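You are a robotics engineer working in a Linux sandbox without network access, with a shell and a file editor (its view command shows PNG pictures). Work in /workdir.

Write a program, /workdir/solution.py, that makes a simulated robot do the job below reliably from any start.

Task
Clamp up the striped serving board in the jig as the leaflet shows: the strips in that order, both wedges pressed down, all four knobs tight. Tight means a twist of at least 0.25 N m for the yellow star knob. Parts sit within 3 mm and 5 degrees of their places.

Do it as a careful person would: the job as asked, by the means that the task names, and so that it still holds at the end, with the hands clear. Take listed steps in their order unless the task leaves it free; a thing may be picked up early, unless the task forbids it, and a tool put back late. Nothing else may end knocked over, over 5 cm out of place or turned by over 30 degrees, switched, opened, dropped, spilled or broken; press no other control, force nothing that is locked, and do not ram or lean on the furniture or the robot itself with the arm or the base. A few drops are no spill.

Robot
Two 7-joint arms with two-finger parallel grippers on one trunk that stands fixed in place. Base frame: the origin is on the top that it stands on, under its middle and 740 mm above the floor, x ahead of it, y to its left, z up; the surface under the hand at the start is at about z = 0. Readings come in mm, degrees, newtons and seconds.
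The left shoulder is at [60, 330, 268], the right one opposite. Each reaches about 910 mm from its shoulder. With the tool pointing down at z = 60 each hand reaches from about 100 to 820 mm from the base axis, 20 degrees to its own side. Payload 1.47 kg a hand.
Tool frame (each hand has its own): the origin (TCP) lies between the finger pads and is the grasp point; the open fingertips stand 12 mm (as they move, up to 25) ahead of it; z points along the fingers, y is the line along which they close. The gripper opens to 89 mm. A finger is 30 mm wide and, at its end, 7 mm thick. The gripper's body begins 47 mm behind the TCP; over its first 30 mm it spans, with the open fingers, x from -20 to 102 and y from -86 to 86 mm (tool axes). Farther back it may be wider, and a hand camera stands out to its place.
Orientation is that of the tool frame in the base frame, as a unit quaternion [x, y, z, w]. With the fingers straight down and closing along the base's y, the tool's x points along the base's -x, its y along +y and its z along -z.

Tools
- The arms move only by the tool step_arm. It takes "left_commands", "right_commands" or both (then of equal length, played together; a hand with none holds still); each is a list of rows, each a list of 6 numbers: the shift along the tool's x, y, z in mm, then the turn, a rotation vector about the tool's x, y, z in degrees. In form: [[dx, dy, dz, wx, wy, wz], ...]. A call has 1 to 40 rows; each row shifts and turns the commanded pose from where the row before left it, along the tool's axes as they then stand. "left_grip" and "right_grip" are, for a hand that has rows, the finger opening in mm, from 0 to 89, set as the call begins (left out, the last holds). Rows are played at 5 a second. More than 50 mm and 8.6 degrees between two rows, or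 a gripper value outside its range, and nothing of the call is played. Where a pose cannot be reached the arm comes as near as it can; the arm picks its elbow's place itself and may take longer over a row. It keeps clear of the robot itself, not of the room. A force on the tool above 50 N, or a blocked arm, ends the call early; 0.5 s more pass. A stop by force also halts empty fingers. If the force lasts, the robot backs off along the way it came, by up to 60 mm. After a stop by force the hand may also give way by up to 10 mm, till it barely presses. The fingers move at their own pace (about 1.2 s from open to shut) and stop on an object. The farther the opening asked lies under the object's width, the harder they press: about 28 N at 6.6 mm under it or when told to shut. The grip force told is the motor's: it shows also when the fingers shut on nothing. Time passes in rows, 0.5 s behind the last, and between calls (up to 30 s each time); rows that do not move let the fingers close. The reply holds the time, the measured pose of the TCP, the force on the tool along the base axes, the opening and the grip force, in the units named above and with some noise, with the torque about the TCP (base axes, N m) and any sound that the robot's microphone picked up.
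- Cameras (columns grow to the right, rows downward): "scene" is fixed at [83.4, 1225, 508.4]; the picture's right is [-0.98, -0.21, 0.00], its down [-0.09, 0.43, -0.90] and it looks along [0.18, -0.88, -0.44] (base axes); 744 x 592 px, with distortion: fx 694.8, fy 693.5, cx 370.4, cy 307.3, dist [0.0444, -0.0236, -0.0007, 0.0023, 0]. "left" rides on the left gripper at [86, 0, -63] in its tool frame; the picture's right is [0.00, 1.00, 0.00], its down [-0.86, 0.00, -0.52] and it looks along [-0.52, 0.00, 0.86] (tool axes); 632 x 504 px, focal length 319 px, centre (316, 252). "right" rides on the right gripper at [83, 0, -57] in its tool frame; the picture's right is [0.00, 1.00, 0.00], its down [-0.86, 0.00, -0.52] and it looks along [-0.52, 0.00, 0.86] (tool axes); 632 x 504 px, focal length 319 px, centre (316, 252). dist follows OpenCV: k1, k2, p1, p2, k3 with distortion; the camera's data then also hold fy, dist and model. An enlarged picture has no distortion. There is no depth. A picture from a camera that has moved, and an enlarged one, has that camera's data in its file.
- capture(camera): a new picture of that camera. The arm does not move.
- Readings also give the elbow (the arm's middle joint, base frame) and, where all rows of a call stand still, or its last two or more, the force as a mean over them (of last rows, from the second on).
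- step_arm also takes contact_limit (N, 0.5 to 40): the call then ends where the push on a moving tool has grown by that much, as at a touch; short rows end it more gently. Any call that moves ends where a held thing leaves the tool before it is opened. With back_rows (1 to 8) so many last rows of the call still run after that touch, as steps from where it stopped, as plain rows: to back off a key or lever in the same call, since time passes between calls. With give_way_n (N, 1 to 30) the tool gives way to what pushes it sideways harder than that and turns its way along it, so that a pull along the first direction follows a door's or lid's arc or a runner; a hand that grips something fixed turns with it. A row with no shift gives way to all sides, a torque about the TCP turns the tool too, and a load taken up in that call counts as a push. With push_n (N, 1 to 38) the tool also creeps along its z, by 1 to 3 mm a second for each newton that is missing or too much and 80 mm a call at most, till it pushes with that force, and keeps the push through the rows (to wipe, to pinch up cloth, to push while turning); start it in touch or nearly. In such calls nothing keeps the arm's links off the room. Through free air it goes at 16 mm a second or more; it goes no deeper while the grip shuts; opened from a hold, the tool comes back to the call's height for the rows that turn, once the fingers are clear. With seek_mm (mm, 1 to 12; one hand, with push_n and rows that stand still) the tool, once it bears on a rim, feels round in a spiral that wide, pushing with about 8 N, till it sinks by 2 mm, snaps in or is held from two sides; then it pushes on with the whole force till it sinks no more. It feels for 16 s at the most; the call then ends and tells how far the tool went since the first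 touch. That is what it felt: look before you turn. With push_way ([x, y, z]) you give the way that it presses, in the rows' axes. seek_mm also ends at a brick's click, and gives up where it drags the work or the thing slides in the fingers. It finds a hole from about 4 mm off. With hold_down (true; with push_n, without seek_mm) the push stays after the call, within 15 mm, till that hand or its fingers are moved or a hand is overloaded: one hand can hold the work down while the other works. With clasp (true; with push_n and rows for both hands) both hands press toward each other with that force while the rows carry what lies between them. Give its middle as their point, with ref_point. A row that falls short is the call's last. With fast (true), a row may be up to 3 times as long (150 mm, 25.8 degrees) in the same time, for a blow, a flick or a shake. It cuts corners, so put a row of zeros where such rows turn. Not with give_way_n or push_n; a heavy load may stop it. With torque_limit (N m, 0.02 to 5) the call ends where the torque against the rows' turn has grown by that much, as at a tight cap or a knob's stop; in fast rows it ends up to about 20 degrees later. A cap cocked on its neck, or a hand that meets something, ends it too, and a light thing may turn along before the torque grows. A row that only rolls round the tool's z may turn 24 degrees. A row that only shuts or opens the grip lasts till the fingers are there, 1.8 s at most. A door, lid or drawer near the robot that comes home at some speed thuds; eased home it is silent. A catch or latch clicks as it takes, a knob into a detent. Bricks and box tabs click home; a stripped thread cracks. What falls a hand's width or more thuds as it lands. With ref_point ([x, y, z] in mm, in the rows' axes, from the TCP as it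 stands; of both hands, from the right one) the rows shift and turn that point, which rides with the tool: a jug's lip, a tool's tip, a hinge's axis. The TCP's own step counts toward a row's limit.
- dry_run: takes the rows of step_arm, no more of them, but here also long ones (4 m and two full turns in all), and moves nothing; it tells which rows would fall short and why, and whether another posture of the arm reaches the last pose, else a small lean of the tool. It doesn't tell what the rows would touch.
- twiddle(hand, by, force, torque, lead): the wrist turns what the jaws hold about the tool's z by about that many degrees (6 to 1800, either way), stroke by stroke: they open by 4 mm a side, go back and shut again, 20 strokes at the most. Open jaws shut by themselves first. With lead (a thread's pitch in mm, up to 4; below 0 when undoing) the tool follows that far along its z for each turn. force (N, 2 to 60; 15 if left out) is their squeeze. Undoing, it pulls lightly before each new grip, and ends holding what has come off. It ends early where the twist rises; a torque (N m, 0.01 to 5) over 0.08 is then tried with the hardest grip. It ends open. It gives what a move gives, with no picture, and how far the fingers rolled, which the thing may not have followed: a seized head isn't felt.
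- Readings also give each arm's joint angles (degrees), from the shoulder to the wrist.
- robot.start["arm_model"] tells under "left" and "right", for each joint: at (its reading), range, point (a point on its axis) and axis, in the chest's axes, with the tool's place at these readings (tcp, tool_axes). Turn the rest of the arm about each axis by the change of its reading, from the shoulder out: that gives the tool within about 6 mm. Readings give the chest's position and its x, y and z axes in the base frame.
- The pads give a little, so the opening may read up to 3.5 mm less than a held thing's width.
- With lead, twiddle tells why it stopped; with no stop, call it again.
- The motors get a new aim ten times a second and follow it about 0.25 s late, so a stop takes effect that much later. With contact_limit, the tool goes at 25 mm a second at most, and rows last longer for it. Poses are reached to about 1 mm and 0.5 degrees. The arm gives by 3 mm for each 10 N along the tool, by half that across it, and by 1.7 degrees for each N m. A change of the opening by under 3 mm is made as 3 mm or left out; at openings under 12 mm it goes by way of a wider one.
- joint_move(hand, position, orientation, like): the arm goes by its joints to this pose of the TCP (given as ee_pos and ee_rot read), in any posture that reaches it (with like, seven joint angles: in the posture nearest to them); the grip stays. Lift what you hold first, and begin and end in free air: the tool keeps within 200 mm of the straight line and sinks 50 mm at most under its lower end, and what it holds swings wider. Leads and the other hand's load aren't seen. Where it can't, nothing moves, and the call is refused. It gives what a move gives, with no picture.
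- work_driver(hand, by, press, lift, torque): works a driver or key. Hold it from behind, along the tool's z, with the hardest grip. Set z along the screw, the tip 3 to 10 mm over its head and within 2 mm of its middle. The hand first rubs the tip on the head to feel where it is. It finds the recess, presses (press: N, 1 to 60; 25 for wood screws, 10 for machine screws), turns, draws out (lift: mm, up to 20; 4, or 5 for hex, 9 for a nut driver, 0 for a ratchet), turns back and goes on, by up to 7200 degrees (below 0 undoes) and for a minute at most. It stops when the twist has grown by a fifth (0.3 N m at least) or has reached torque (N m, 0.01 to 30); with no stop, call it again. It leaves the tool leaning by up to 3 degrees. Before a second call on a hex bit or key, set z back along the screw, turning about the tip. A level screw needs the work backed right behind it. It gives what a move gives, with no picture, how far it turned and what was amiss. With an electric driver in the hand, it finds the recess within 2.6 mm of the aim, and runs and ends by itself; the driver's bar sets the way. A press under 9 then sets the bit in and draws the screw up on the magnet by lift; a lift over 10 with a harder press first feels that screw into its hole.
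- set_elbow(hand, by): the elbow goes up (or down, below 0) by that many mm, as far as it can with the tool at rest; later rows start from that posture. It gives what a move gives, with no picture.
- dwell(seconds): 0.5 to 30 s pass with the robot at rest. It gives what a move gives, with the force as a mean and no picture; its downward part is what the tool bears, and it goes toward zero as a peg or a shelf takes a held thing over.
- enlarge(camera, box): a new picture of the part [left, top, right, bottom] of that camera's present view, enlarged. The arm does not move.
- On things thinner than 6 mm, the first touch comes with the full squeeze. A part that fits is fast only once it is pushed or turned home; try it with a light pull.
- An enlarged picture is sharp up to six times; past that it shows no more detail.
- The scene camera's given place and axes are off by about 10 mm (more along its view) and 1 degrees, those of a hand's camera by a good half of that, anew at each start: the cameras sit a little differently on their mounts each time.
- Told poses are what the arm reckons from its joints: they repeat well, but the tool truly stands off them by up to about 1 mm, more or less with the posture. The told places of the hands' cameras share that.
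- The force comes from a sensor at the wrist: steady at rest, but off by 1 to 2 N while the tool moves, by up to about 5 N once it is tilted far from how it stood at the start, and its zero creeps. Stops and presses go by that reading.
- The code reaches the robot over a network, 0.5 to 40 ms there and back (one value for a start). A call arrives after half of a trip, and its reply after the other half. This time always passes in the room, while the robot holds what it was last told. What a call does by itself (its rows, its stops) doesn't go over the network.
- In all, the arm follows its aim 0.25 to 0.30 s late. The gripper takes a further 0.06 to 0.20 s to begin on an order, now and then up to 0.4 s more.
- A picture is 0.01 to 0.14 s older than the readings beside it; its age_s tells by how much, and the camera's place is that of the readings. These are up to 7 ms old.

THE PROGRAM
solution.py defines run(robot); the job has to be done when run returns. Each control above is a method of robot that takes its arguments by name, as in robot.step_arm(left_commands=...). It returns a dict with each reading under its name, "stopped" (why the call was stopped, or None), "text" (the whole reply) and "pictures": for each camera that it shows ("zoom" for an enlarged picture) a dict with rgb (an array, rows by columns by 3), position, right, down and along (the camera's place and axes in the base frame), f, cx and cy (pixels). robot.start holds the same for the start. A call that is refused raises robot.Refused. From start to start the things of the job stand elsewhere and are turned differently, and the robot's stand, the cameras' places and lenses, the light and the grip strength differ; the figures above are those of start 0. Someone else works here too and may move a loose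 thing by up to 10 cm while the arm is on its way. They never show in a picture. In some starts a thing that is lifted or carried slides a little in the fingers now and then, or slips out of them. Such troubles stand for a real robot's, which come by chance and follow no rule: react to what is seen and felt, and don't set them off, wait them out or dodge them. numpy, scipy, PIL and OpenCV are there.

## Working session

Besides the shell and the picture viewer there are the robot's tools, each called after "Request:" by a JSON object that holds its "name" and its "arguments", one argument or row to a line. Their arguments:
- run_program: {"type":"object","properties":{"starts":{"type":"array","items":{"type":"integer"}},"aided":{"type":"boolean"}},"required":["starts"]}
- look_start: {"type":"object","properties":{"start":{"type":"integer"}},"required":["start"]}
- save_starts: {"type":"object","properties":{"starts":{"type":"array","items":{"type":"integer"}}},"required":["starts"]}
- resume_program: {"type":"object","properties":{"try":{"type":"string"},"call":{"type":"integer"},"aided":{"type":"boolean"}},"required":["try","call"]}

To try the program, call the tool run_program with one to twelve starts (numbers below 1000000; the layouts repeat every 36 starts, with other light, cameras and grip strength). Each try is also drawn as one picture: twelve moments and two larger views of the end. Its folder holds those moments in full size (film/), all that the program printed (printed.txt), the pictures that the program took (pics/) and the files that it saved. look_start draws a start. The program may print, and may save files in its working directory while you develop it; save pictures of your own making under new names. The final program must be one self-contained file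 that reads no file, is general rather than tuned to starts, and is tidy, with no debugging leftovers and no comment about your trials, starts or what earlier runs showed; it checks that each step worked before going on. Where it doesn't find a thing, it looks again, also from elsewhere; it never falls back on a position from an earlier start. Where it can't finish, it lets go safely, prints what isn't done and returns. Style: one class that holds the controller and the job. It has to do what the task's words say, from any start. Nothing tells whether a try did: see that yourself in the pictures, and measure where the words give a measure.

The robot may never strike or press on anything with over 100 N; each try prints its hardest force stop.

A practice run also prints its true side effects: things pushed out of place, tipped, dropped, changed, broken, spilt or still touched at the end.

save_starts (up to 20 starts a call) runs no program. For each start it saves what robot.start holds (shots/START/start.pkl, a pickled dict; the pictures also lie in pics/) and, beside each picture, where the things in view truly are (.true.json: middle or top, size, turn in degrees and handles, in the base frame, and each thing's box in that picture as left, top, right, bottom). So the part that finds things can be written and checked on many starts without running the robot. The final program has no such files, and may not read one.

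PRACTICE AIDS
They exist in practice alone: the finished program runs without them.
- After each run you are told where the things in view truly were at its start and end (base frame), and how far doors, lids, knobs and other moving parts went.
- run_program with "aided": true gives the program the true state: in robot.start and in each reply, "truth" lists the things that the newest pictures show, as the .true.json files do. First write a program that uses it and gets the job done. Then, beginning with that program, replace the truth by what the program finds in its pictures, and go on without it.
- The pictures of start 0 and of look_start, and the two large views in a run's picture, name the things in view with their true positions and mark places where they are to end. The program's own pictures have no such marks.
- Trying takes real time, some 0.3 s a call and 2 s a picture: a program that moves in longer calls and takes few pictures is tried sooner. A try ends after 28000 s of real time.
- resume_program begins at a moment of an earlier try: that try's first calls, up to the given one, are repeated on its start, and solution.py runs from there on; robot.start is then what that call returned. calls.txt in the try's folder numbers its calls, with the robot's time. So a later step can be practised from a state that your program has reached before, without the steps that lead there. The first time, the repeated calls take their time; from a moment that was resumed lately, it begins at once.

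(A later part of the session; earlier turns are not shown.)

```bash
cd /workdir; cat src/d_views.py src/e_parts.py
```

```text
# ---------------------------------------------------------------- pictures

# Shades of each material: log red/green, log blue/green and log brightness, against the table's.
PALETTE = {
    "cherry": [(0.45, -0.34, 0.5), (0.46, -0.37, -0.3), (0.30, -0.14, 0.7)],
    "walnut": [(0.35, -0.19, 0.0), (0.34, -0.20, -0.7), (0.24, -0.09, 0.2)],
    "maple": [(0.02, -0.13, 1.05), (0.06, -0.16, 0.5), (0.07, -0.18, 0.0), (-0.07, -0.08, 1.15)],
    "oak": [(0.16, -0.27, 0.8), (0.19, -0.34, -0.1), (0.11, -0.14, 0.9)],
    "green": [(-0.31, -0.27, 0.6), (-0.27, -0.31, -0.2), (-0.24, -0.12, 0.7)],
    "red": [(0.76, -0.14, 0.1), (0.79, -0.17, -0.7), (0.58, -0.07, 0.3)],
    "yellow": [(0.18, -0.90, 0.7), (0.2, -0.85, 0.0), (0.08, -0.58, 0.9)],
    "ground": [(0, 0, -0.8), (0, 0, -0.2), (0, 0, 0.3), (-0.05, 0.01, 0.8), (-0.06, 0.05, 1.2),
               (0.04, -0.06, -0.2), (-0.23, 0.24, 0.4), (-0.2, 0.22, -0.4)]}
FAMILIES = (("cherry", "walnut"), ("maple", "oak"), ("green",), ("red",), ("yellow",))


def make_view(picture, tool, mount, opening):
    """A hand camera's picture with its place, and how like each material its pixels look."""
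    rgb = np.asarray(picture["rgb"], np.uint8)
    logs = np.log(cv2.GaussianBlur(rgb.astype(np.float32), (0, 0), 0.8) + 8)
    shade = np.dstack([logs[..., ::2] - logs[..., 1:2], logs[..., 1]])
    upper = shade[:2 * len(shade) // 3:4, ::4].reshape(-1, 3)
    grey = upper[(abs(upper - (0.06, -0.08, 4.35)) < (0.2, 0.2, 0.9)).all(1)]
    if len(grey):
        grey = grey[grey[:, 2] <= np.percentile(grey[:, 2], 70)]
    table = np.median(grey, axis=0) if len(grey) else np.float32((0.06, -0.08, 4.35))
    shade -= table
    red, blue, level = (np.ascontiguousarray(plane) for plane in shade.transpose(2, 0, 1))
    squares = {colour: np.min([(red - r) ** 2 + (blue - b) ** 2 + ((level - l) / 7) ** 2
                             for r, b, l in shades], 0) for colour, shades in PALETTE.items()}
    odds = {colour: 1 / (square + 0.002) ** 3 for colour, square in squares.items()}
    odds["maple"] += odds["ground"] * 9 * (logs[..., 1] > np.log(250))
    total = sum(odds.values()) / 255
    like = {family: sum(odds[colour] for colour in family) for family in FAMILIES}
    like = {key: (value / total).astype(np.uint8) for key, value in {**like, **odds}.items()}
    return Record(rgb=rgb, like=like, blue=blue - red, table=np.exp(table[2]) - 8, tool=tool,
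                  opening=opening, camera=tool @ mount, focal=picture["f"],
                  centre=np.array([picture["cx"], picture["cy"]]) - 0.5)


def project(view, points):
    local = moved(inv(view.camera), points)
    return local[..., :2] / np.maximum(local[..., 2:], 1) * view.focal + view.centre


def onto(view, pixels, z):
    """Where the pixels' rays meet the level z."""
    flat = (np.asarray(pixels, float) - view.centre) / view.focal
    rays = flat @ view.camera[:3, :2].T + view.camera[:3, 2]
    eye = view.camera[:3, 3]
    return eye + rays * (z - eye[2]) / np.minimum(rays[..., 2:], -0.01)


def sample(image, pixels):
    """The image at a table of pixel positions."""
    return cv2.remap(image, np.float32(pixels), None, cv2.INTER_LINEAR).astype(np.float32)


def within(view, pixels, margin=2):
    return ((pixels > margin) & (pixels < np.array(view.blue.shape[::-1]) - 1 - margin)).all(-1)


def grid(xs, ys, z):
    return np.stack(np.broadcast_arrays(xs[None, :], ys[:, None], z), -1)


def box_planes(boxes):
    normals = np.array([np.vstack([frame[:3, :3].T, -frame[:3, :3].T]) for frame, _ in boxes])
    middles = np.array([frame[:3, 3] for frame, _ in boxes])
    halves = np.array([np.tile(half, 2) for _, half in boxes])
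    return np.dstack([normals, -np.einsum("bkj,bj->bk", normals, middles) - halves])


def hidden(eye, points, planes):
    """Which points have one of the convex solids between them and the eye."""
    start = planes[..., :3] @ eye + planes[..., 3]
    end = np.einsum("skj,nj->nsk", planes[..., :3], points) + planes[..., 3]
    share = start / np.where(abs(start - end) < 1e-9, 1e-9, start - end)
    enter = np.where(end < start, share, 0).max(2)
    leave = np.where(end >= start, share, 1).min(2)
    return (np.maximum(enter, 0) < np.minimum(leave, 1)).any(1)


def own_hand(view):
    """The fingers and knuckles, a little enlarged, that stand in a hand camera's view."""
    return grown(carried(view.tool, hand_boxes(view.opening)[:7]), 2)


def paint_over(image, view, boxes, value):
    """Fills the image with a value wherever the view shows one of the boxes."""
    for box in grown(boxes, 2):
        if (moved(inv(view.camera), corners(box))[:, 2] > 10).all():
            cv2.fillConvexPoly(image, cv2.convexHull(np.int32(project(view, corners(box)).round())),
                               value)


def best_match(chart, xs, ys, reach, shape, yaws=(0, 180)):
    """How well and where a shape best matches a chart; it gives its inside and its surround."""
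    cell = xs[1] - xs[0]
    steps = np.arange(-reach, reach + 1, cell)
    matches = []
    for yaw in np.arange(*yaws, 100 * cell / reach):
        x, y, _ = moved(turn(z=-yaw), grid(steps, steps, 0.0)).transpose(2, 0, 1)
        inside, surround = shape(x, abs(y))
        weights = np.float32(inside / inside.sum() - surround / surround.sum())
        _, score, _, (column, row) = cv2.minMaxLoc(cv2.matchTemplate(chart, weights, cv2.TM_CCORR))
        matches.append((score, shift(xs[column] + reach, ys[row] + reach) @ turn(z=yaw)))
    return max(matches, key=lambda match: match[0])


# ---------------------------------------------------------------- seeing the jig

def outline_jig(views, middle, reach, cell):
    """The jig's frame, to about a cell, from where its blue fences and rails lie."""
    def fences(x, y):
        inside = (abs(x) < 150) & (y < 123) & ((y > FENCE) | (abs(abs(x) - 133.5) < 6.5))
        return inside, ~inside

    xs, ys = (np.arange(m - r, m + r, cell) for m, r in zip(middle, reach))
    votes = seen = 0
    for view in views:
        pixels = project(view, grid(xs, ys, 46.0))
        votes = votes + sample(np.float32(view.blue > 0.3), pixels)
        seen = seen + within(view, pixels)
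    score, frame = best_match(np.float32(votes / np.maximum(seen, 1)), xs, ys, 200, fences)
    return frame if score > 0.35 else None


def guides_side(views, jig):
    """Positive if the wedge guides show on the side where the frame has them."""
    spots = np.array([[(x + dx, side * -y, 56) for x in GUIDES for dx in (-15.5, 15.5)
                       for y in (82, 85, 88)] for side in (1, -1)])
    blue = sum(sample(np.clip(view.blue, 0, 0.4), project(view, moved(jig, spots)))
               for view in views)
    return blue[0].mean() - blue[1].mean()


def find_screws(view, jig, slack, covers=()):
    """The numbers and pixels of those of the fences' screw heads that the view shows."""
    steps = np.arange(-slack - 9, slack + 9.1, 0.5)
    radius = norm(grid(steps, steps, 0.0), axis=2)
    core = radius[2 * slack:-2 * slack, 2 * slack:-2 * slack]
    head = (core > 4).astype(np.float32)
    planes = box_planes(own_hand(view) + list(covers))
    numbers, pixels = [], []
    for number, screw in enumerate(SCREWS):
        rim = moved(jig, screw + ring(7.0, np.arange(0, 360, 60), 0.5))
        if (not within(view, project(view, rim)).all()
                or hidden(view.camera[:3, 3], rim, planes).any()):
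            continue
        patch = sample(view.blue, project(view, moved(jig, screw + grid(steps, steps, 0.0))))
        match = cv2.matchTemplate(patch, head, cv2.TM_CCOEFF_NORMED)
        _, score, _, (column, row) = cv2.minMaxLoc(match)
        if score > 0.6 and 0 < min(column, row) and max(column, row) < len(match) - 1:
            offsets = grid(steps[18:-18], steps[18:-18], 0.0)
            near = norm(offsets - offsets[row, column], axis=2) < 3
            offset = np.average(offsets[near], 0, np.maximum(match[near] - 0.8 * score, 0))
            numbers.append(number)
            pixels.append(project(view, moved(jig, screw + offset)))
    return numbers, np.reshape(pixels, (-1, 2))


def fit_screws(views, jig, slack, covers=(), arm=None):
    """The jig's frame and how many screws agree with it.

    If an arm is given, its camera's mount and its joints' zeros are put right as well.
    """
    found = [find_screws(view, jig, slack, covers) for view in views]

    def misses(change):
        frame = jig @ shift(*change[:2]) @ turn(z=change[2])
        out = []
        for view, (numbers, pixels) in zip(views, found):
            if arm:
                view.tool = view.told @ tool_error(arm, view.joints, change[9:])
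                view.camera = view.tool @ arm.mount @ twist(change[3:9])
            out.append((project(view, moved(frame, SCREWS[numbers])) - pixels).ravel())
        return np.concatenate(out + [change / doubts])

    doubts = np.repeat((30, 10, 20, 2, 0.4), (2, 1, 3, 3, 7))[:None if arm else 3]
    change = least_squares(misses, 0 * doubts, loss="soft_l1", f_scale=0.4).x
    change = least_squares(misses, change, loss="cauchy", f_scale=0.6).x
    agreed = (norm(misses(change)[:-len(change)].reshape(-1, 2), axis=1) < 1.5).sum()
    if arm:
        arm.mount, arm.zeros = arm.mount @ twist(change[3:9]), change[9:]
    return jig @ shift(*change[:2]) @ turn(z=change[2]), agreed


def find_leaflet(views, jig):
    """The middle of the foot of the white leaflet that stands behind the jig, if it shows."""
    def foot(x, y):
        return (x > 0) & (x < 20) & (y < 210), (abs(x) < 20) & (y < 240) & ((x < 0) | (y > 220))

    xs, ys = np.arange(260, 960, 4.0), np.arange(-480, 480, 4.0) + jig[1, 3]
    points, white, seen = grid(xs, ys, 0.0), 0.3, 1
    for view in views:
        screen = np.ones(view.blue.shape, np.uint8)
        paint_over(screen, view, own_hand(view) + carried(jig, JIG), 0)
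        shown = sample(screen, project(view, points))
        bright = sample(view.rgb, project(view, points)).min(2) > 1.5 * view.table
        white, seen = white + shown * bright, seen + shown
    score, frame = best_match(np.float32(white / seen), xs, ys, 248, foot, (-25, 25))
    return frame if score > 0.25 else None


def leaflet_boxes(foot, width=440):
    """The room that a leaflet takes up as it leans back from its foot."""
    return carried(foot @ shift(-6) @ turn(y=24), [block((0, 200), (-width / 2, width / 2), (0, 305))])


# ---------------------------------------------------------------- seeing the parts

# How far a part may be off its guessed pose: shifts and turns in the base's axes.
LYING, ASLANT = (15, 15, 0.3, 0.2, 0.2, 10), (15, 15, 14, 8, 8, 10)


def family(kind):
    return next(group for group in FAMILIES if kind.colour in group)


def silhouette(kind, frame, view, planes):
    """The outline's points that the view shows, their outward normals, and their share of all."""
    eye = moved(inv(frame), view.camera[:3, 3])
    points, way, first, second = kind.edges.transpose(1, 0, 2)
    sight = eye - points
    rim = (first * sight).sum(1) * (second * sight).sum(1) < 0
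    points, normals = points[rim], np.cross(way[rim], sight[rim])
    normals *= np.sign((normals * (first + second)[rim]).sum(1))[:, None]
    normals /= norm(normals, axis=1)[:, None] + 1e-9
    if len(kind.planes) > 1:
        beside = points + 0.5 * normals
        outer = ~hidden(eye, 2 * beside - eye, kind.planes)
        points, normals = points[outer], normals[outer]
    points, normals = moved(frame, points), normals @ frame[:3, :3].T
    shown = within(view, project(view, points), 5)
    sight = view.camera[:3, 3] - points
    beside = points + normals + 2 * sight / norm(sight, axis=1)[:, None]
    shown[shown] = ~hidden(view.camera[:3, 3], beside[shown], planes)
    return points[shown], normals[shown], shown.sum() / max(len(shown), 1)


def find_edges(kind, view, points, normals, reach):
    """For each outline point: how far out the picture has the edge, how clear, and mm a pixel."""
    pixel = moved(inv(view.camera), points)[:, 2:] / view.focal
    steps = np.linspace(-1, 1, 33)
    offsets = steps * np.maximum(reach, 3 * pixel)
    stride = np.maximum(pixel, reach / 16)

    def profile(image, strides):
        along = (offsets + strides * stride)[..., None] * normals[:, None]
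        return sample(image, project(view, points[:, None] + along))

    like = view.like[family(kind)]
    drop = (np.maximum(profile(like, -1), profile(like, -2.5))
            - np.minimum(profile(like, 2.5), profile(like, 4))) / 255
    inner, outer = profile(view.rgb, -0.7), profile(view.rgb, 0.7)
    change = norm(inner - outer, axis=2) / ((inner + outer).mean(2) + 120)
    strength = np.clip(drop, 0.02, 0.6) * change * np.exp(-steps ** 2 / 2)
    best = strength.argmax(1)
    weight = np.maximum(strength - 0.7 * strength.max(1, keepdims=True), 0) + 1e-12
    weight *= abs(np.arange(len(steps)) - best[:, None]) <= 4
    clear = np.clip(4 * drop[np.arange(len(best)), best] - 0.4, 0, 1)
    return np.average(offsets, 1, weight), clear, pixel[:, 0]


def fit_part(kind, frame, views, covers, reach, play=LYING):
    """Draws a part's outline onto the edges in the views; play is how far it may be off.

    Its score is high if edges pin it down every way, its agreement if none speak against it.
    """
    planes = [box_planes(own_hand(view) + covers) for view in views]
    total, stiffness, glare = np.zeros(6), 1 / np.array(play, float) ** 2, 0.3
    for span in [s for s in (14, 9, 6, 4, 2.5) if s <= reach] + [1.5, 1.5]:
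        rows = []
        for view, screen in zip(views, planes):
            points, normals, _ = silhouette(kind, frame, view, screen)
            if len(points) > 3:
                lever = np.radians(np.cross(points - frame[:3, 3], normals))
                rows.append((np.c_[normals, lever], *find_edges(kind, view, points, normals, span)))
        if not rows:
            return Record(kind=kind, frame=frame, score=0.0, agreement=0.0)
        slopes, offset, clear, pixel = (np.concatenate(column) for column in zip(*rows))
        left = offset - glare * pixel
        for width in (1, 0.4, 0.2):
            weight = clear / (1 + (left / np.maximum(width * span, 0.7 * pixel)) ** 2) / pixel ** 2
            step = np.linalg.solve(slopes.T * weight @ slopes + np.diag(stiffness),
                                   slopes.T * weight @ (offset - glare * pixel) - stiffness * total)
            glare = np.clip(np.median((offset - slopes @ step) / pixel), -0.3, 0.9)
            left = offset - glare * pixel - slopes @ step
        total += step
        frame = pose((turn(*step[3:]) @ frame)[:3, :3], frame[:3, 3] + step[:3])
    agree = clear * np.exp(-(left / (pixel + (0.25 if len(views) == 1 else 0.7))) ** 2 / 2)
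    flat = slopes[:, :2]
    shown, agreed = flat.T @ flat + np.eye(2), flat.T * agree @ flat
    score, agreement = (np.sqrt(abs(np.linalg.eigvals(inv(shown) @ found)).min() * agree.mean())
                        for found in (agreed, agreed + np.eye(2)))
    return Record(kind=kind, frame=frame, score=score, agreement=agreement)


def face_pixels(kind, frame, view, covers):
    """Pixels a little inside a part's outline."""
    points, normals, _ = silhouette(kind, frame, view, box_planes(own_hand(view) + covers))
    return project(view, points - 5 * normals)


def resemblance(kind, frame, views, covers):
    """How well a part's inside matches its kind, 0 to 1: its shade, and holes in oak bars only."""
    shades, holes = [], []
    for view in views:
        pixels = face_pixels(kind, frame, view, covers)[None]
        if pixels.size:
            shades.append(sample(view.like[kind.colour], pixels).mean() / 255)
        if kind in (OAK, WIDE) and abs(frame[2, 2]) > 0.8:
            top = np.sign(frame[2, 2]) * kind.size[2] / 2
            for end in (-1, 1):
                spots = moved(frame, [(end * x, 0, top) for x in (108, 96, 119)])
                pixels = project(view, spots)
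                if within(view, pixels).all() and not hidden(
                        view.camera[:3, 3], spots, box_planes(own_hand(view) + covers)).any():
                    hole, *wood = sample(view.rgb, pixels[None])[0].mean(1)
                    holes.append((hole < 0.75 * min(wood)) == (kind is OAK))
    return float(np.mean(holes or shades or [0]))


def sharpest_step(frame, view):
    """The sharpest change of shade along a bar's top, clear of the fingers; high if it ends early."""
    points = moved(frame, [(x, 0, 0) for x in range(-96, 97, 2)]) + (0, 0, 10)
    pixels = project(view, points)
    shown = (within(view, pixels, 5) & (abs(moved(inv(view.tool), points)[:, 0]) > 28)
             & ~hidden(view.camera[:3, 3], points, box_planes(own_hand(view))))
    shades = np.log(sample(cv2.GaussianBlur(view.rgb, (0, 0), 1), pixels[None])[0] + 20)
    return (norm(shades[2:] - shades[:-2], axis=1) * (shown[2:] & shown[:-2])).max()


def blobs(view, group, covers):
    """Outlines of the patches of a colour family that no cover accounts for."""
    mask = np.uint8(view.like[group] > 127)
    paint_over(mask, view, covers, 0)
    mask = cv2.morphologyEx(mask, cv2.MORPH_OPEN, np.ones((5, 5), np.uint8))
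    return [line[:, 0] for line in cv2.findContours(mask, cv2.RETR_EXTERNAL, cv2.CHAIN_APPROX_NONE)[0]]


def distinct(kind, frames):
    kept = []
    for frame in frames:
        if all(abs(frame - other @ twin).max() > 0.1 for other in kept for twin in kind.twins):
            kept.append(frame)
    return kept


def guesses(kind, view, outline):
    """Frames in which a part of this kind, lying on the table, could make the outline."""
    frames = []
    for rest in kind.rests:
        size = np.ptp(moved(rest, kind.points), axis=0)
        middle, sides, yaw = cv2.minAreaRect(np.float32(onto(view, outline, size[2] / 2)[:, :2]))
        if not 0.55 * size[:2].max() < max(sides) < 2.3 * size[:2].max() or min(sides) < 8:
            continue
        for quarter in range(4):
            spare = (np.roll(sides, quarter) - size[:2]) / 2
            turned = shift(*middle) @ turn(z=yaw + 90 * quarter)
            if not kind.long:
                frames.append(turned @ rest)
            elif (sides[0] > sides[1]) == (quarter % 2 == 0):
                ways = [(-s, s) if abs(s) > limit else (0,) for s, limit in zip(spare, (10, 14))]
                frames += [turned @ shift(x, y) @ rest for x, y in product(*ways)]
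    return distinct(kind, frames)


def heap_guesses(kind, view, spot, reach, covers):
    """Frames near a spot, the likeliest first, for a part that may lie aslant or on other things."""
    like = view.like[family(kind)].copy()
    paint_over(like, view, covers, 100)
    found = []
    for rest, level in product(kind.rests, (0, 25, 52)):
        length, width, height = np.ptp(moved(rest, kind.points), axis=0) / 2
        width = min(width, 14) if kind.long else width
        span = int(np.hypot(length, width)) + 20

        def footprint(x, y):
            beyond = np.maximum(abs(x) - length, y - width)
            return beyond < 0, (beyond > 5) & (beyond < 17)

        xs, ys = (np.arange(m - reach - span, m + reach + span, 3.0) for m in spot[:2])
        chart = sample(like, project(view, grid(xs, ys, level + height))) / 255
        score, frame = best_match(chart, xs, ys, span, footprint)
        turns = (product((0, 180), (0, -10, 10) if level else (0,)) if kind.long
                 else product(range(0, 360, 45), (0,)))
        found += [(score, raised(frame, level) @ turn(z=yaw) @ turn(y=pitch) @ rest)
                  for yaw, pitch in turns if score > 0.4]
    return distinct(kind, [frame for _, frame in sorted(found, key=lambda pair: -pair[0])])


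def best_fit(choices, views, covers, play=LYING):
    """The best of several (kind, frame) guesses after fitting; usual rests are a little favoured."""
    fits = [fit_part(kind, frame, views, covers, 14, play) for kind, frame in choices]
    for fit in fits:
        fit.rank = fit.score
        if fit.score > 0.3:
            fit.rank += (0.25 * resemblance(fit.kind, fit.frame, views, covers)
                         + 0.1 * lies_as(fit.kind, fit.frame, fit.kind.rests[0]))
    return max(fits, key=lambda fit: fit.rank, default=Record(score=0.0))
```

```bash
cd /workdir; cat src/f_plans.py; sed -n 1,400p src/g_job.py
```

```text
# ---------------------------------------------------------------- choosing poses and ways

STILL = [0.0] * 6
UP, OUTWARD = [np.array([0.0, 0.0, 1.0])], list(ring(0.92, range(0, 360, 45), 0.4))


def rows_along(frames, step, angle):
    """Rows for step_arm that lead straight from each frame to the next."""
    rows = []
    for start, end in zip(frames, frames[1:]):
        change = untwist(inv(start) @ end)
        count = int(max(norm(change[:3]) / step, norm(change[3:]) / angle)) + 1
        share = change / count
        rows += [np.r_[share[:3] @ turn(*share[3:] * k)[:3, :3], share[3:]].tolist()
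                 for k in range(count)]
    return rows


def cheapest(plans):
    return min(plans, key=lambda plan: plan.cost)


def reach_costs(arm, tools, obstacles):
    """What each tool pose costs the arm, with its forearm clear of the obstacles."""
    joints, costs = inverse(arm, tools)
    good = np.isfinite(costs)
    if good.any():
        spots = link_spots(arm, joints[good])[:, 4:]
        room = clearance(spots, [cube(42)], obstacles).reshape(len(spots), -1).min(1)
        costs[good] += np.where(room > 0, np.maximum(1 - room / 30, 0), np.inf)
    return costs


def grasp_costs(arm, kind, frame, obstacles, costs, spare):
    """Adds to the costs of a kind's grasps those of coming down to it, or leaving it, at frame."""
    tools = frame @ kind.grasps.frame
    tilt = np.degrees(np.arccos(np.clip(-tools[:, 2, 2], -1, 1)))
    costs = np.where(tilt < 56, costs + (tilt / 35) ** 2, np.inf)
    for width in np.unique(kind.grasps.width):
        some = np.flatnonzero(np.isfinite(costs) & (kind.grasps.width == width))
        shut = clearance(tools[some], hand_boxes(width), obstacles)
        low, near, high = (clearance(withdrawn(tools[some], height), hand_boxes(width + spare),
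                                     obstacles) for height in (0, 8, 55))
        free = (np.minimum(shut, low) > 1.5) & (high > 4)
        costs[some] += np.where(free, np.maximum(1 - near / 10, 0), np.inf)
    for height in (0, 70):
        some = np.flatnonzero(np.isfinite(costs))
        if len(some):
            costs[some] += reach_costs(arm, withdrawn(tools[some], height), obstacles) / 2
    return costs


def sweep(first, last):
    """The postures on the joints' straight way, a few degrees apart."""
    return np.linspace(first, last, int(abs(last - first).max() / 3) + 2)


def exits(arm, frame, joints, body, obstacles, way):
    """Poses that the hand gets to freely on a straight way from a frame, with their postures."""
    lengths = np.arange(0, max(440 - frame[2, 3], 1) if way[2] == 1 else 250, 15)
    frames = np.array([shift(*length * way) @ frame for length in lengths])
    postures, costs = inverse(arm, frames, joints)
    postures[0], costs[0] = joints, 0
    room = clearance(frames, body, obstacles)
    free = np.logical_and.accumulate((room > min(room[0] - 1, 2)) & np.isfinite(costs))
    steps = {k for k in (0, 2, 4, 7, 11, 16, 22, free.sum() - 1) if way[2] < 1 <= k or way[2] == 1}
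    return [Record(frame=frames[k], joints=postures[k], length=lengths[k], room=room[k])
            for k in sorted(steps) if k < free.sum()]


def outlooks(mount, middle, distances):
    """Tool poses whose camera has this point a little above its picture's centre, with costs."""
    frames, costs = [], []
    for yaw, tilt, (rank, distance) in product(range(0, 360, 30), (20, 5, 35, 50, -10),
                                               enumerate(distances)):
        frame = downward(yaw, tilt)
        frame[:3, 3] = middle - moved(frame @ mount, (0, -0.12 * distance, distance))
        frames.append(frame)
        costs.append(abs(tilt - 20) / 25 + rank)
    return np.array(frames), np.array(costs)


# ---------------------------------------------------------------- the controller and the job

# Where to try next, in the jig's frame, when a part catches on its way in.
ALONG_RAILS = [(x, 0) for x in (3, -3, 6, -6, 9, -9)]
ROUND_GUIDE = [(0, -2), (0, 2), (1.5, 0), (-1.5, 0), (0, -4), (0, 4), (3, 0), (-3, 0), (0, -6), (0, 6)]
ROUND_STUD = np.vstack([ring(2.5, (90, 270, 30, 210, 150, 330), 0),
                        ring(5.0, (90, 270, 45, 225, 135, 315, 0, 180), 0)])[:, :2]


class BoardClamper:
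    """Works with one hand at a time, while the other one waits at its side."""

    def __init__(self, robot):
        self.robot, self.state = robot, dict(robot.start)
        chest = pose(np.transpose(self.state["chest axes"]), self.state["chest position"])
        self.arms = {}
        for hand in HANDS:
            model, picture = self.state["arm_model"][hand], self.state["pictures"][hand]
            axes = np.transpose([picture["right"], picture["down"], picture["along"]])
            self.arms[hand] = Record(
                at=np.array(model["at"]), range=np.array(model["range"]), zeros=np.zeros(7),
                point=moved(chest, model["point"]), axis=np.array(model["axis"]) @ chest[:3, :3].T,
                tool=chest @ pose(np.transpose(model["tool_axes"]), model["tcp"]),
                mount=inv(self.told(hand)) @ pose(axes, picture["position"]))
        self.room = leaflet_boxes(shift(545), 2400)  # wherever it may stand, till it is seen
        self.hand, self.loads, self.aim, self.setbacks = HANDS[0], {}, shift(), []
        self.jig, self.loose, self.placed, self.knobs = None, [], [], {}

    # ------------------------------------------------------------ readings and plain moves

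    @property
    def load(self):
        return self.loads.get(self.hand)

    def told(self, hand):
        return pose(Rotation.from_quat(self.state[hand + "_ee_rot"]).as_matrix(),
                    self.state[hand + "_ee_pos"])

    def tool(self, hand=None):
        hand = hand or self.hand
        arm = self.arms[hand]
        return self.told(hand) @ tool_error(arm, self.state[hand + "_joint angles"], arm.zeros)

    def reading(self, name):
        return np.array(self.state[f"{self.hand}_{name}"])

    def call(self, control, **arguments):
        """Runs a control and returns why it stopped, if it did."""
        try:
            reply = getattr(self.robot, control)(**arguments)
        except self.robot.Refused:
            return "refused"
        self.state.update(reply)
        if self.load and ("left the tool" in (reply.get("stopped") or "")
                          or self.reading("opening") < self.load.width - 4):
            del self.loads[self.hand]
            raise RuntimeError("the part slipped out of the fingers")
        return reply.get("stopped") or ""

    def play(self, rows, **options):
        """Plays the rows; false if something stopped them."""
        return not any(self.call("step_arm", **{self.hand + "_commands": rows[first:first + 40]},
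                                 **options) for first in range(0, len(rows), 40))

    def grip(self, opening):
        self.play([STILL], **{self.hand + "_grip": float(min(opening, 89))})

    def move(self, *frames, step=40, **options):
        return self.play(rows_along([self.tool(), *frames], step, 8) + [STILL], **options)

    def reach(self, *frames, exact=True):
        """Moves through free air to the last of the frames; where it can't, it backs off."""
        start = frames[-2] if len(frames) > 1 else self.tool()
        for _ in range(3):
            free = self.move(*frames)
            frames = frames[-1:]
            distance, angle = apart(self.tool(), frames[0])
            if not free or max(distance, 2 * angle) < (1.5 if exact else 6) or distance > 40:
                break
        if not free or distance > 6 or angle > 3:
            if apart(self.tool(), start)[0] < 150:
                self.move(start)
            raise RuntimeError("the arm fell short" if free else "the arm met something")

    def rise(self, height):
        self.reach(raised(self.tool(), height), exact=False)

    def feel(self, target, force, slow):
        """Moves toward the target till it touches, slowly at the end; the distance left."""
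        way = self.tool()[:3, 3] - target[:3, 3]
        if norm(way) < slow + 5 or self.move(shift(*way * slow / norm(way)) @ target,
                                             step=5, contact_limit=force):
            self.move(target, step=2, contact_limit=force)
        return (self.tool()[:3, 3] - target[:3, 3]) @ way / norm(way)

    # ------------------------------------------------------------ moving about the room

    def surroundings(self, hand, margin=0):
        """The room and the rest of the robot, as they stand while this hand works."""
        other = other_hand(hand)
        tool, joints = self.tool(other), self.state[other + "_joint angles"]
        if other == self.hand:
            tool = self.parking(other)
            joints = inverse(self.arms[other], tool)[0]
        return (self.room + stand_boxes([arm.point[0] for arm in self.arms.values()], margin)
                + arm_boxes(self.arms[other], joints, margin)
                + grown(carried(tool, hand_boxes(self.state[other + "_opening"])), margin))

    def covers(self, but=None, hand=None, margin=0):
        """Everything above the table that a hand can meet or that can hide a part from it."""
        boxes = self.surroundings(hand or self.hand, margin)
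        if self.jig is not None:
            boxes += carried(self.jig, JIG)
        for part in self.loose + self.placed:
            if part is not but:
                boxes += carried(part.frame, part.kind.boxes)
        for holder, load in self.loads.items():
            if holder != self.hand and load is not but:
                boxes += carried(self.tool(holder) @ load.held, load.kind.boxes)
        return boxes

    def obstacles(self, but=None, hand=None, ground=0, margin=SELF_MARGIN):
        """The covers and the table; a higher ground allows for things that lie there unseen."""
        table = block((-1200, 1200), (-1200, 1200), (-500, ground))
        return self.covers(but, hand, margin) + [table]

    def body(self):
        """The hand with its load, in the tool's frame."""
        load = carried(self.load.held, self.load.kind.boxes) if self.load else []
        return hand_boxes(self.reading("opening")) + load

    def route(self, goal, ways):
        """The nearest pair of exits from the hand and the goal with a clear way of the joints between."""
        arm, body = self.arms[self.hand], self.body()
        close, obstacles = (self.obstacles(ground=30, margin=SELF_MARGIN - less) for less in (0, 10))
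        ends = product(*([end for way in ways for end in exits(arm, frame, joints, body, close, way)]
                         for frame, joints in ((self.tool(), self.reading("joint angles")),
                                               (goal, inverse(arm, goal)[0][0]))))
        ends = sorted(ends, key=lambda pair: pair[0].length + pair[1].length)
        for margin in (20, 8):
            roomy = [pair for pair in ends if min(pair[0].room, pair[1].room) > margin - 10]
            for first, last in roomy[::1 + len(roomy) // 150]:
                postures = sweep(first.joints, last.joints)
                if (clearance(forward(arm, postures)[0], body, obstacles).min() > margin
                        and clearance(link_spots(arm, postures)[:, 4:], [cube(36)], obstacles).min() > 0):
                    return first, last
        return None

    def travel(self, goal, detour=True):
        """Goes up, across by the joints, and down; by way of the open middle if need be."""
        self.aim = goal
        distance, angle = apart(self.tool(), goal)
        if norm((goal - self.tool())[:2, 3]) > 10 or angle > 10:
            ends = self.route(goal, UP) or self.route(goal, UP + OUTWARD)
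            if not ends and not detour:
                raise RuntimeError("there is no way there")
            if not ends:
                side = np.sign(self.arms[self.hand].point[0][1])
                self.travel(shift(350, 80 * side, 330) @ downward(180), False)
                return self.travel(goal, False)
            if ends[0].length:
                self.reach(ends[0].frame, exact=False)
            self.swing(ends[1])
        if max(apart(self.tool(), goal)) > 1.5:
            self.reach(goal)

    def swing(self, end):
        """Goes by the joints in short hops, which keep to the way that was checked."""
        arm, joints = self.arms[self.hand], self.reading("joint angles")
        hops = np.linspace(joints, end.joints, int(abs(end.joints - joints)[:6].max() / 50) + 2)
        for first, last in zip(hops, hops[1:]):
            frames = forward(arm, sweep(first, last))[0]
            goal = end.frame if np.array_equal(last, hops[-1]) else frames[-1]
            told = goal @ inv(tool_error(arm, last, arm.zeros))
            stopped = self.call("joint_move", hand=self.hand, position=told[:3, 3].tolist(),
                                orientation=Rotation.from_matrix(told[:3, :3]).as_quat().tolist(),
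                                like=last.tolist())
            if stopped == "refused":
                way = [*frames[4:-1:4], goal]
                rows = rows_along([self.tool(), *way], 200, 45)
                if "fall short" in self.robot.dry_run(**{self.hand + "_commands": rows})["text"]:
                    raise RuntimeError("the robot is in its own way")
                self.reach(*way, exact=False)
            elif stopped:
                raise RuntimeError("the arm met something")

    def parking(self, hand):
        """Out to the side and a little back, where the shoulder's bulge is out of the way."""
        x, y, _ = self.arms[hand].point[0]
        return shift(x, y, 500) @ turn(z=115 * np.sign(y)) @ shift(370) @ downward()

    def use(self, hand):
        if hand != self.hand:
            self.travel(self.parking(self.hand))
            self.hand = hand

    def pose_costs(self, hand, frames, body, margin):
        """What it costs a hand to go to each of the frames; infinite if it can't be there."""
        obstacles = self.obstacles(hand=hand, ground=min(margin, 25), margin=max(24 - margin, 10))
        costs = np.where(clearance(frames, body, obstacles) > margin, 0.0, np.inf)
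        free = np.isfinite(costs)
        if free.any():
            costs[free] += reach_costs(self.arms[hand], frames[free], obstacles)
        return costs + self.blame(hand, frames) + [
            np.dot(apart(self.tool(hand), frame), (1 / 500, 1 / 150)) for frame in frames]

    def blame(self, hand, frames):
        """Costs for those of the frames at or under which this hand has had trouble before."""
        costs = np.zeros(len(frames))
        for failed, aim in self.setbacks:
            alike = (frames[:, :3, :3] * aim[:3, :3]).sum((1, 2)) > 2.9
            costs += 4 * alike * (failed == hand) * (norm((frames - aim)[:, :2, 3], axis=1) < 20)
        return costs

    def go_to_any(self, frames, opening, height):
        """Takes an empty hand to this height over the handiest of the frames, and returns that."""
        for hand, limit in ((self.hand, 5), (other_hand(self.hand), 9), (self.hand, 12)):
            costs = self.pose_costs(hand, raised(np.array(frames), height), hand_boxes(opening), 3)
            if costs.min() < limit:
                self.use(hand)
                self.grip(opening)
                self.travel(raised(frames[costs.argmin()], height))
                return frames[costs.argmin()]
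        raise RuntimeError("neither hand gets there")

    # ------------------------------------------------------------ looking

    def look(self):
        self.call("capture", camera=self.hand)
        picture = self.state["pictures"][self.hand]
        view = make_view(picture, self.tool(), self.arms[self.hand].mount, self.reading("opening"))
        view.hand, view.told, view.joints = self.hand, self.told(self.hand), self.reading("joint angles")
        return view

    def share_shown(self, hand, tool, points, planes):
        """The share of the points that the open hand's camera would show from this pose."""
        picture = self.robot.start["pictures"][hand]
        camera = tool @ self.arms[hand].mount
        local = moved(inv(camera), points)
        field = 0.92 * np.array([picture["cx"], picture["cy"]]) / picture["f"]
        body = self.body() if self.load else hand_boxes(89)
        fingers = box_planes(carried(tool, body[:7] + body[11:]))
        return np.mean((abs(local[:, :2]) < field * local[:, 2:]).all(1)
                       & ~hidden(camera[:3, 3], points, np.vstack([fingers, planes])))

    def look_at(self, points, distance, but=None, unlike=(), stay=False):
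        """A view of the points, from another side than the views given as unlike.

        The other hand takes it if it sees much better, unless this one is to stay at work.
        """
        middle, options, loaded = points.mean(0), [], bool(self.load)
        for hand, toll in ((self.hand, 0), (other_hand(self.hand), 3)):
            if toll and (stay or loaded or any(cost < toll + 2 for cost, _, _ in options)):
                break
            frames, costs = outlooks(self.arms[hand].mount, middle, distance * np.array([1, 1.25, 1.6]))
            costs += self.pose_costs(hand, frames, self.body() if loaded else hand_boxes(89), 25)
            for view in unlike:
                sides = [eye / norm(eye, axis=-1, keepdims=True) for eye in (
                    (frames @ self.arms[hand].mount)[:, :3, 3] - middle, view.camera[:3, 3] - middle)]
                costs += 5 * np.maximum(1 - norm(sides[0] - sides[1], axis=1) / 0.6, 0)
            planes = box_planes(self.covers(but, hand))
            options += [(toll + costs[k] + 8 - 8 * self.share_shown(hand, frames[k], points, planes),
                         hand, frames[k]) for k in np.argsort(costs)[:40] if np.isfinite(costs[k])]
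        for _, hand, frame in sorted(options, key=lambda option: option[0])[:4]:
            try:
                self.use(hand)
                self.travel(frame)
                if not loaded and self.reading("opening") < 85:
                    self.grip(89)
                return self.look()
            except RuntimeError as trouble:
                if loaded and not self.load:
                    raise
                print(f"Looking from elsewhere: {trouble}.")
        raise RuntimeError("there is nowhere to look from")

    def look_over(self, x, y, distance, **options):
        steps = np.array([-0.3, 0, 0.3]) * distance
        return self.look_at(grid(x + steps, y + steps, 65.0).reshape(-1, 3), distance, **options)

    def find_jig(self):
        """Looks over the table till the jig shows, and returns the views taken."""
        views = []
        for y in (100, -150, 400, -400):
            views.append(self.look_over(380, y * (1 if self.hand == "left" else -1), 440))
            self.jig = outline_jig(views, (400, 0), (400, 700), 5)
            if self.jig is not None:
                return views
        raise RuntimeError("the jig isn't to be seen")

    def calibrate(self, views):
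        """Finds how this hand's camera and joints sit, from the jig's screws in views that differ widely."""
        screws, hand, arm = moved(self.jig, SCREWS + (0, 0, 2)), self.hand, self.arms[self.hand]
        frames = np.concatenate([outlooks(arm.mount, screws.mean(0) + (0, aside, 0), (200, 290, 400))[0]
                                 for aside in (-130, 0, 130)])
        planes, costs = box_planes(self.covers()), self.pose_costs(hand, frames, hand_boxes(89), 40)
        frames = [frame for frame, cost in zip(frames, costs)
                  if cost < 4 and self.share_shown(hand, frame, screws, planes) > 0.6]
        for _ in range(min(len(frames), 9)):
            self.travel(max(frames, key=lambda frame: min(
                np.dot(apart(view.tool, frame), (1, 2)) for view in views)))
            views.append(self.look())
        for slack in (18, 8, 4):
            jig, agreed = fit_screws(views, self.jig, slack, arm=arm)
            self.jig = jig @ turn(z=0 if guides_side(views, jig) > 0 else 180)
        if agreed < 20:
            raise RuntimeError("too few of the jig's screws were found")

    def track_jig(self, *views, guess=None):
        """Follows the jig, which is loose, by its screws; false if the views don't settle it."""
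        jig, covers = self.jig if guess is None else guess, self.covers()
        covers = covers + carried(self.tool(), self.body()[11:]) if guess is None else []
        for slack in (6,) if guess is None else (14, 5):
            jig, agreed = fit_screws(views, jig, slack, covers)
        distance, angle = apart(self.jig, jig)
        if agreed < (2 if distance < 3 and angle < 1 else 4):
            return False
        for part in self.placed:
            part.frame = jig @ inv(self.jig) @ part.frame
        self.jig = jig
        return True

    def refind_jig(self):
        """Looks at the whole jig from farther and farther off till its place is settled."""
        views = []
        for distance in (280, 360, 440):
            screws = moved(self.jig, SCREWS + (0, 0, 2))
            views.append(self.look_at(screws, distance, unlike=views, stay=True))
            if self.track_jig(views[-1]):
                return
            jig = outline_jig(views, self.jig[:2, 3], (340, 340), 4)
            if jig is not None and self.track_jig(
                    *views, guess=jig @ turn(z=180 * (apart(jig, self.jig)[1] > 90))):
                return
        raise RuntimeError("the jig's screws aren't to be seen")

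    def hover(self, frame):
        """Takes the hand to a pose in the jig's frame and sees that the jig is where it was."""
        self.travel(self.jig @ frame)
        if not self.track_jig(self.look()):
            self.refind_jig()
            self.travel(self.jig @ frame)

    def notice(self, view):
        """Brings the list of loose parts up to date with a view."""
        for part in list(self.loose):
            covers = self.covers(part)
            if silhouette(part.kind, part.frame, view, box_planes(own_hand(view) + covers))[2] > 0.6:
                fit = fit_part(part.kind, part.frame, [view], covers, 9)
                distance = apart(view.camera, fit.frame)[0]
                if fit.agreement < 0.5:
                    self.forget(part)
                elif fit.score > 0.7 and distance < part.distance:
                    part.frame, part.distance = fit.frame, distance
        for group in FAMILIES:
            while any([self.recognise(view, group, outline)
                       for outline in blobs(view, group, self.covers())]):
                pass

    def forget(self, part):
        self.loose = [other for other in self.loose if other is not part]

    def recognise(self, view, group, outline):
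        """Lists the part that makes an outline, if there is one."""
        x, y, _ = onto(view, outline, 10).mean(0)
        if not (-100 < x < 750 and abs(y - self.jig[1, 3]) < 680
                and norm(view.camera[:3, 3] - (x, y, 0)) < 750):
            return False
        covers = self.covers()
        part = best_fit([(kind, frame) for kind in KINDS if kind.colour in group
                         for frame in guesses(kind, view, outline)], [view], covers)
        solid = covers[len(self.room):]
        if part.score < 0.68 or clearance(part.frame, part.kind.boxes, solid)[0] < -6:
            return False
        part.distance = apart(view.camera, part.frame)[0]
        self.loose.append(part)
        return True

    def surplus(self, kind):
        return sum(part.kind is kind for part in self.loose + self.placed) - kind.count

    def missing(self, kinds):
        return [kind for kind in kinds if self.surplus(kind) < 0]

    def heap_choices(self, kind, view, spot, reach):
        """Guesses for a fallen part, told apart from the listed things of its colour."""
        alike = [box for part in self.loose + self.placed if family(part.kind) == family(kind)
                 for box in carried(part.frame, part.kind.boxes)]
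        frames = heap_guesses(kind, view, spot, reach, self.surroundings(view.hand) + alike)
        return [(kind, frame) for frame in frames]

    def scan(self, x, y, kinds):
        """Looks round a spot for parts on the table, then for these kinds on top of things."""
        view = self.look_over(x, y, 330)
        self.notice(view)
        for kind in kinds:
            if self.missing([kind]):
                for _, frame in self.heap_choices(kind, view, (x, y), 200)[:1]:
```

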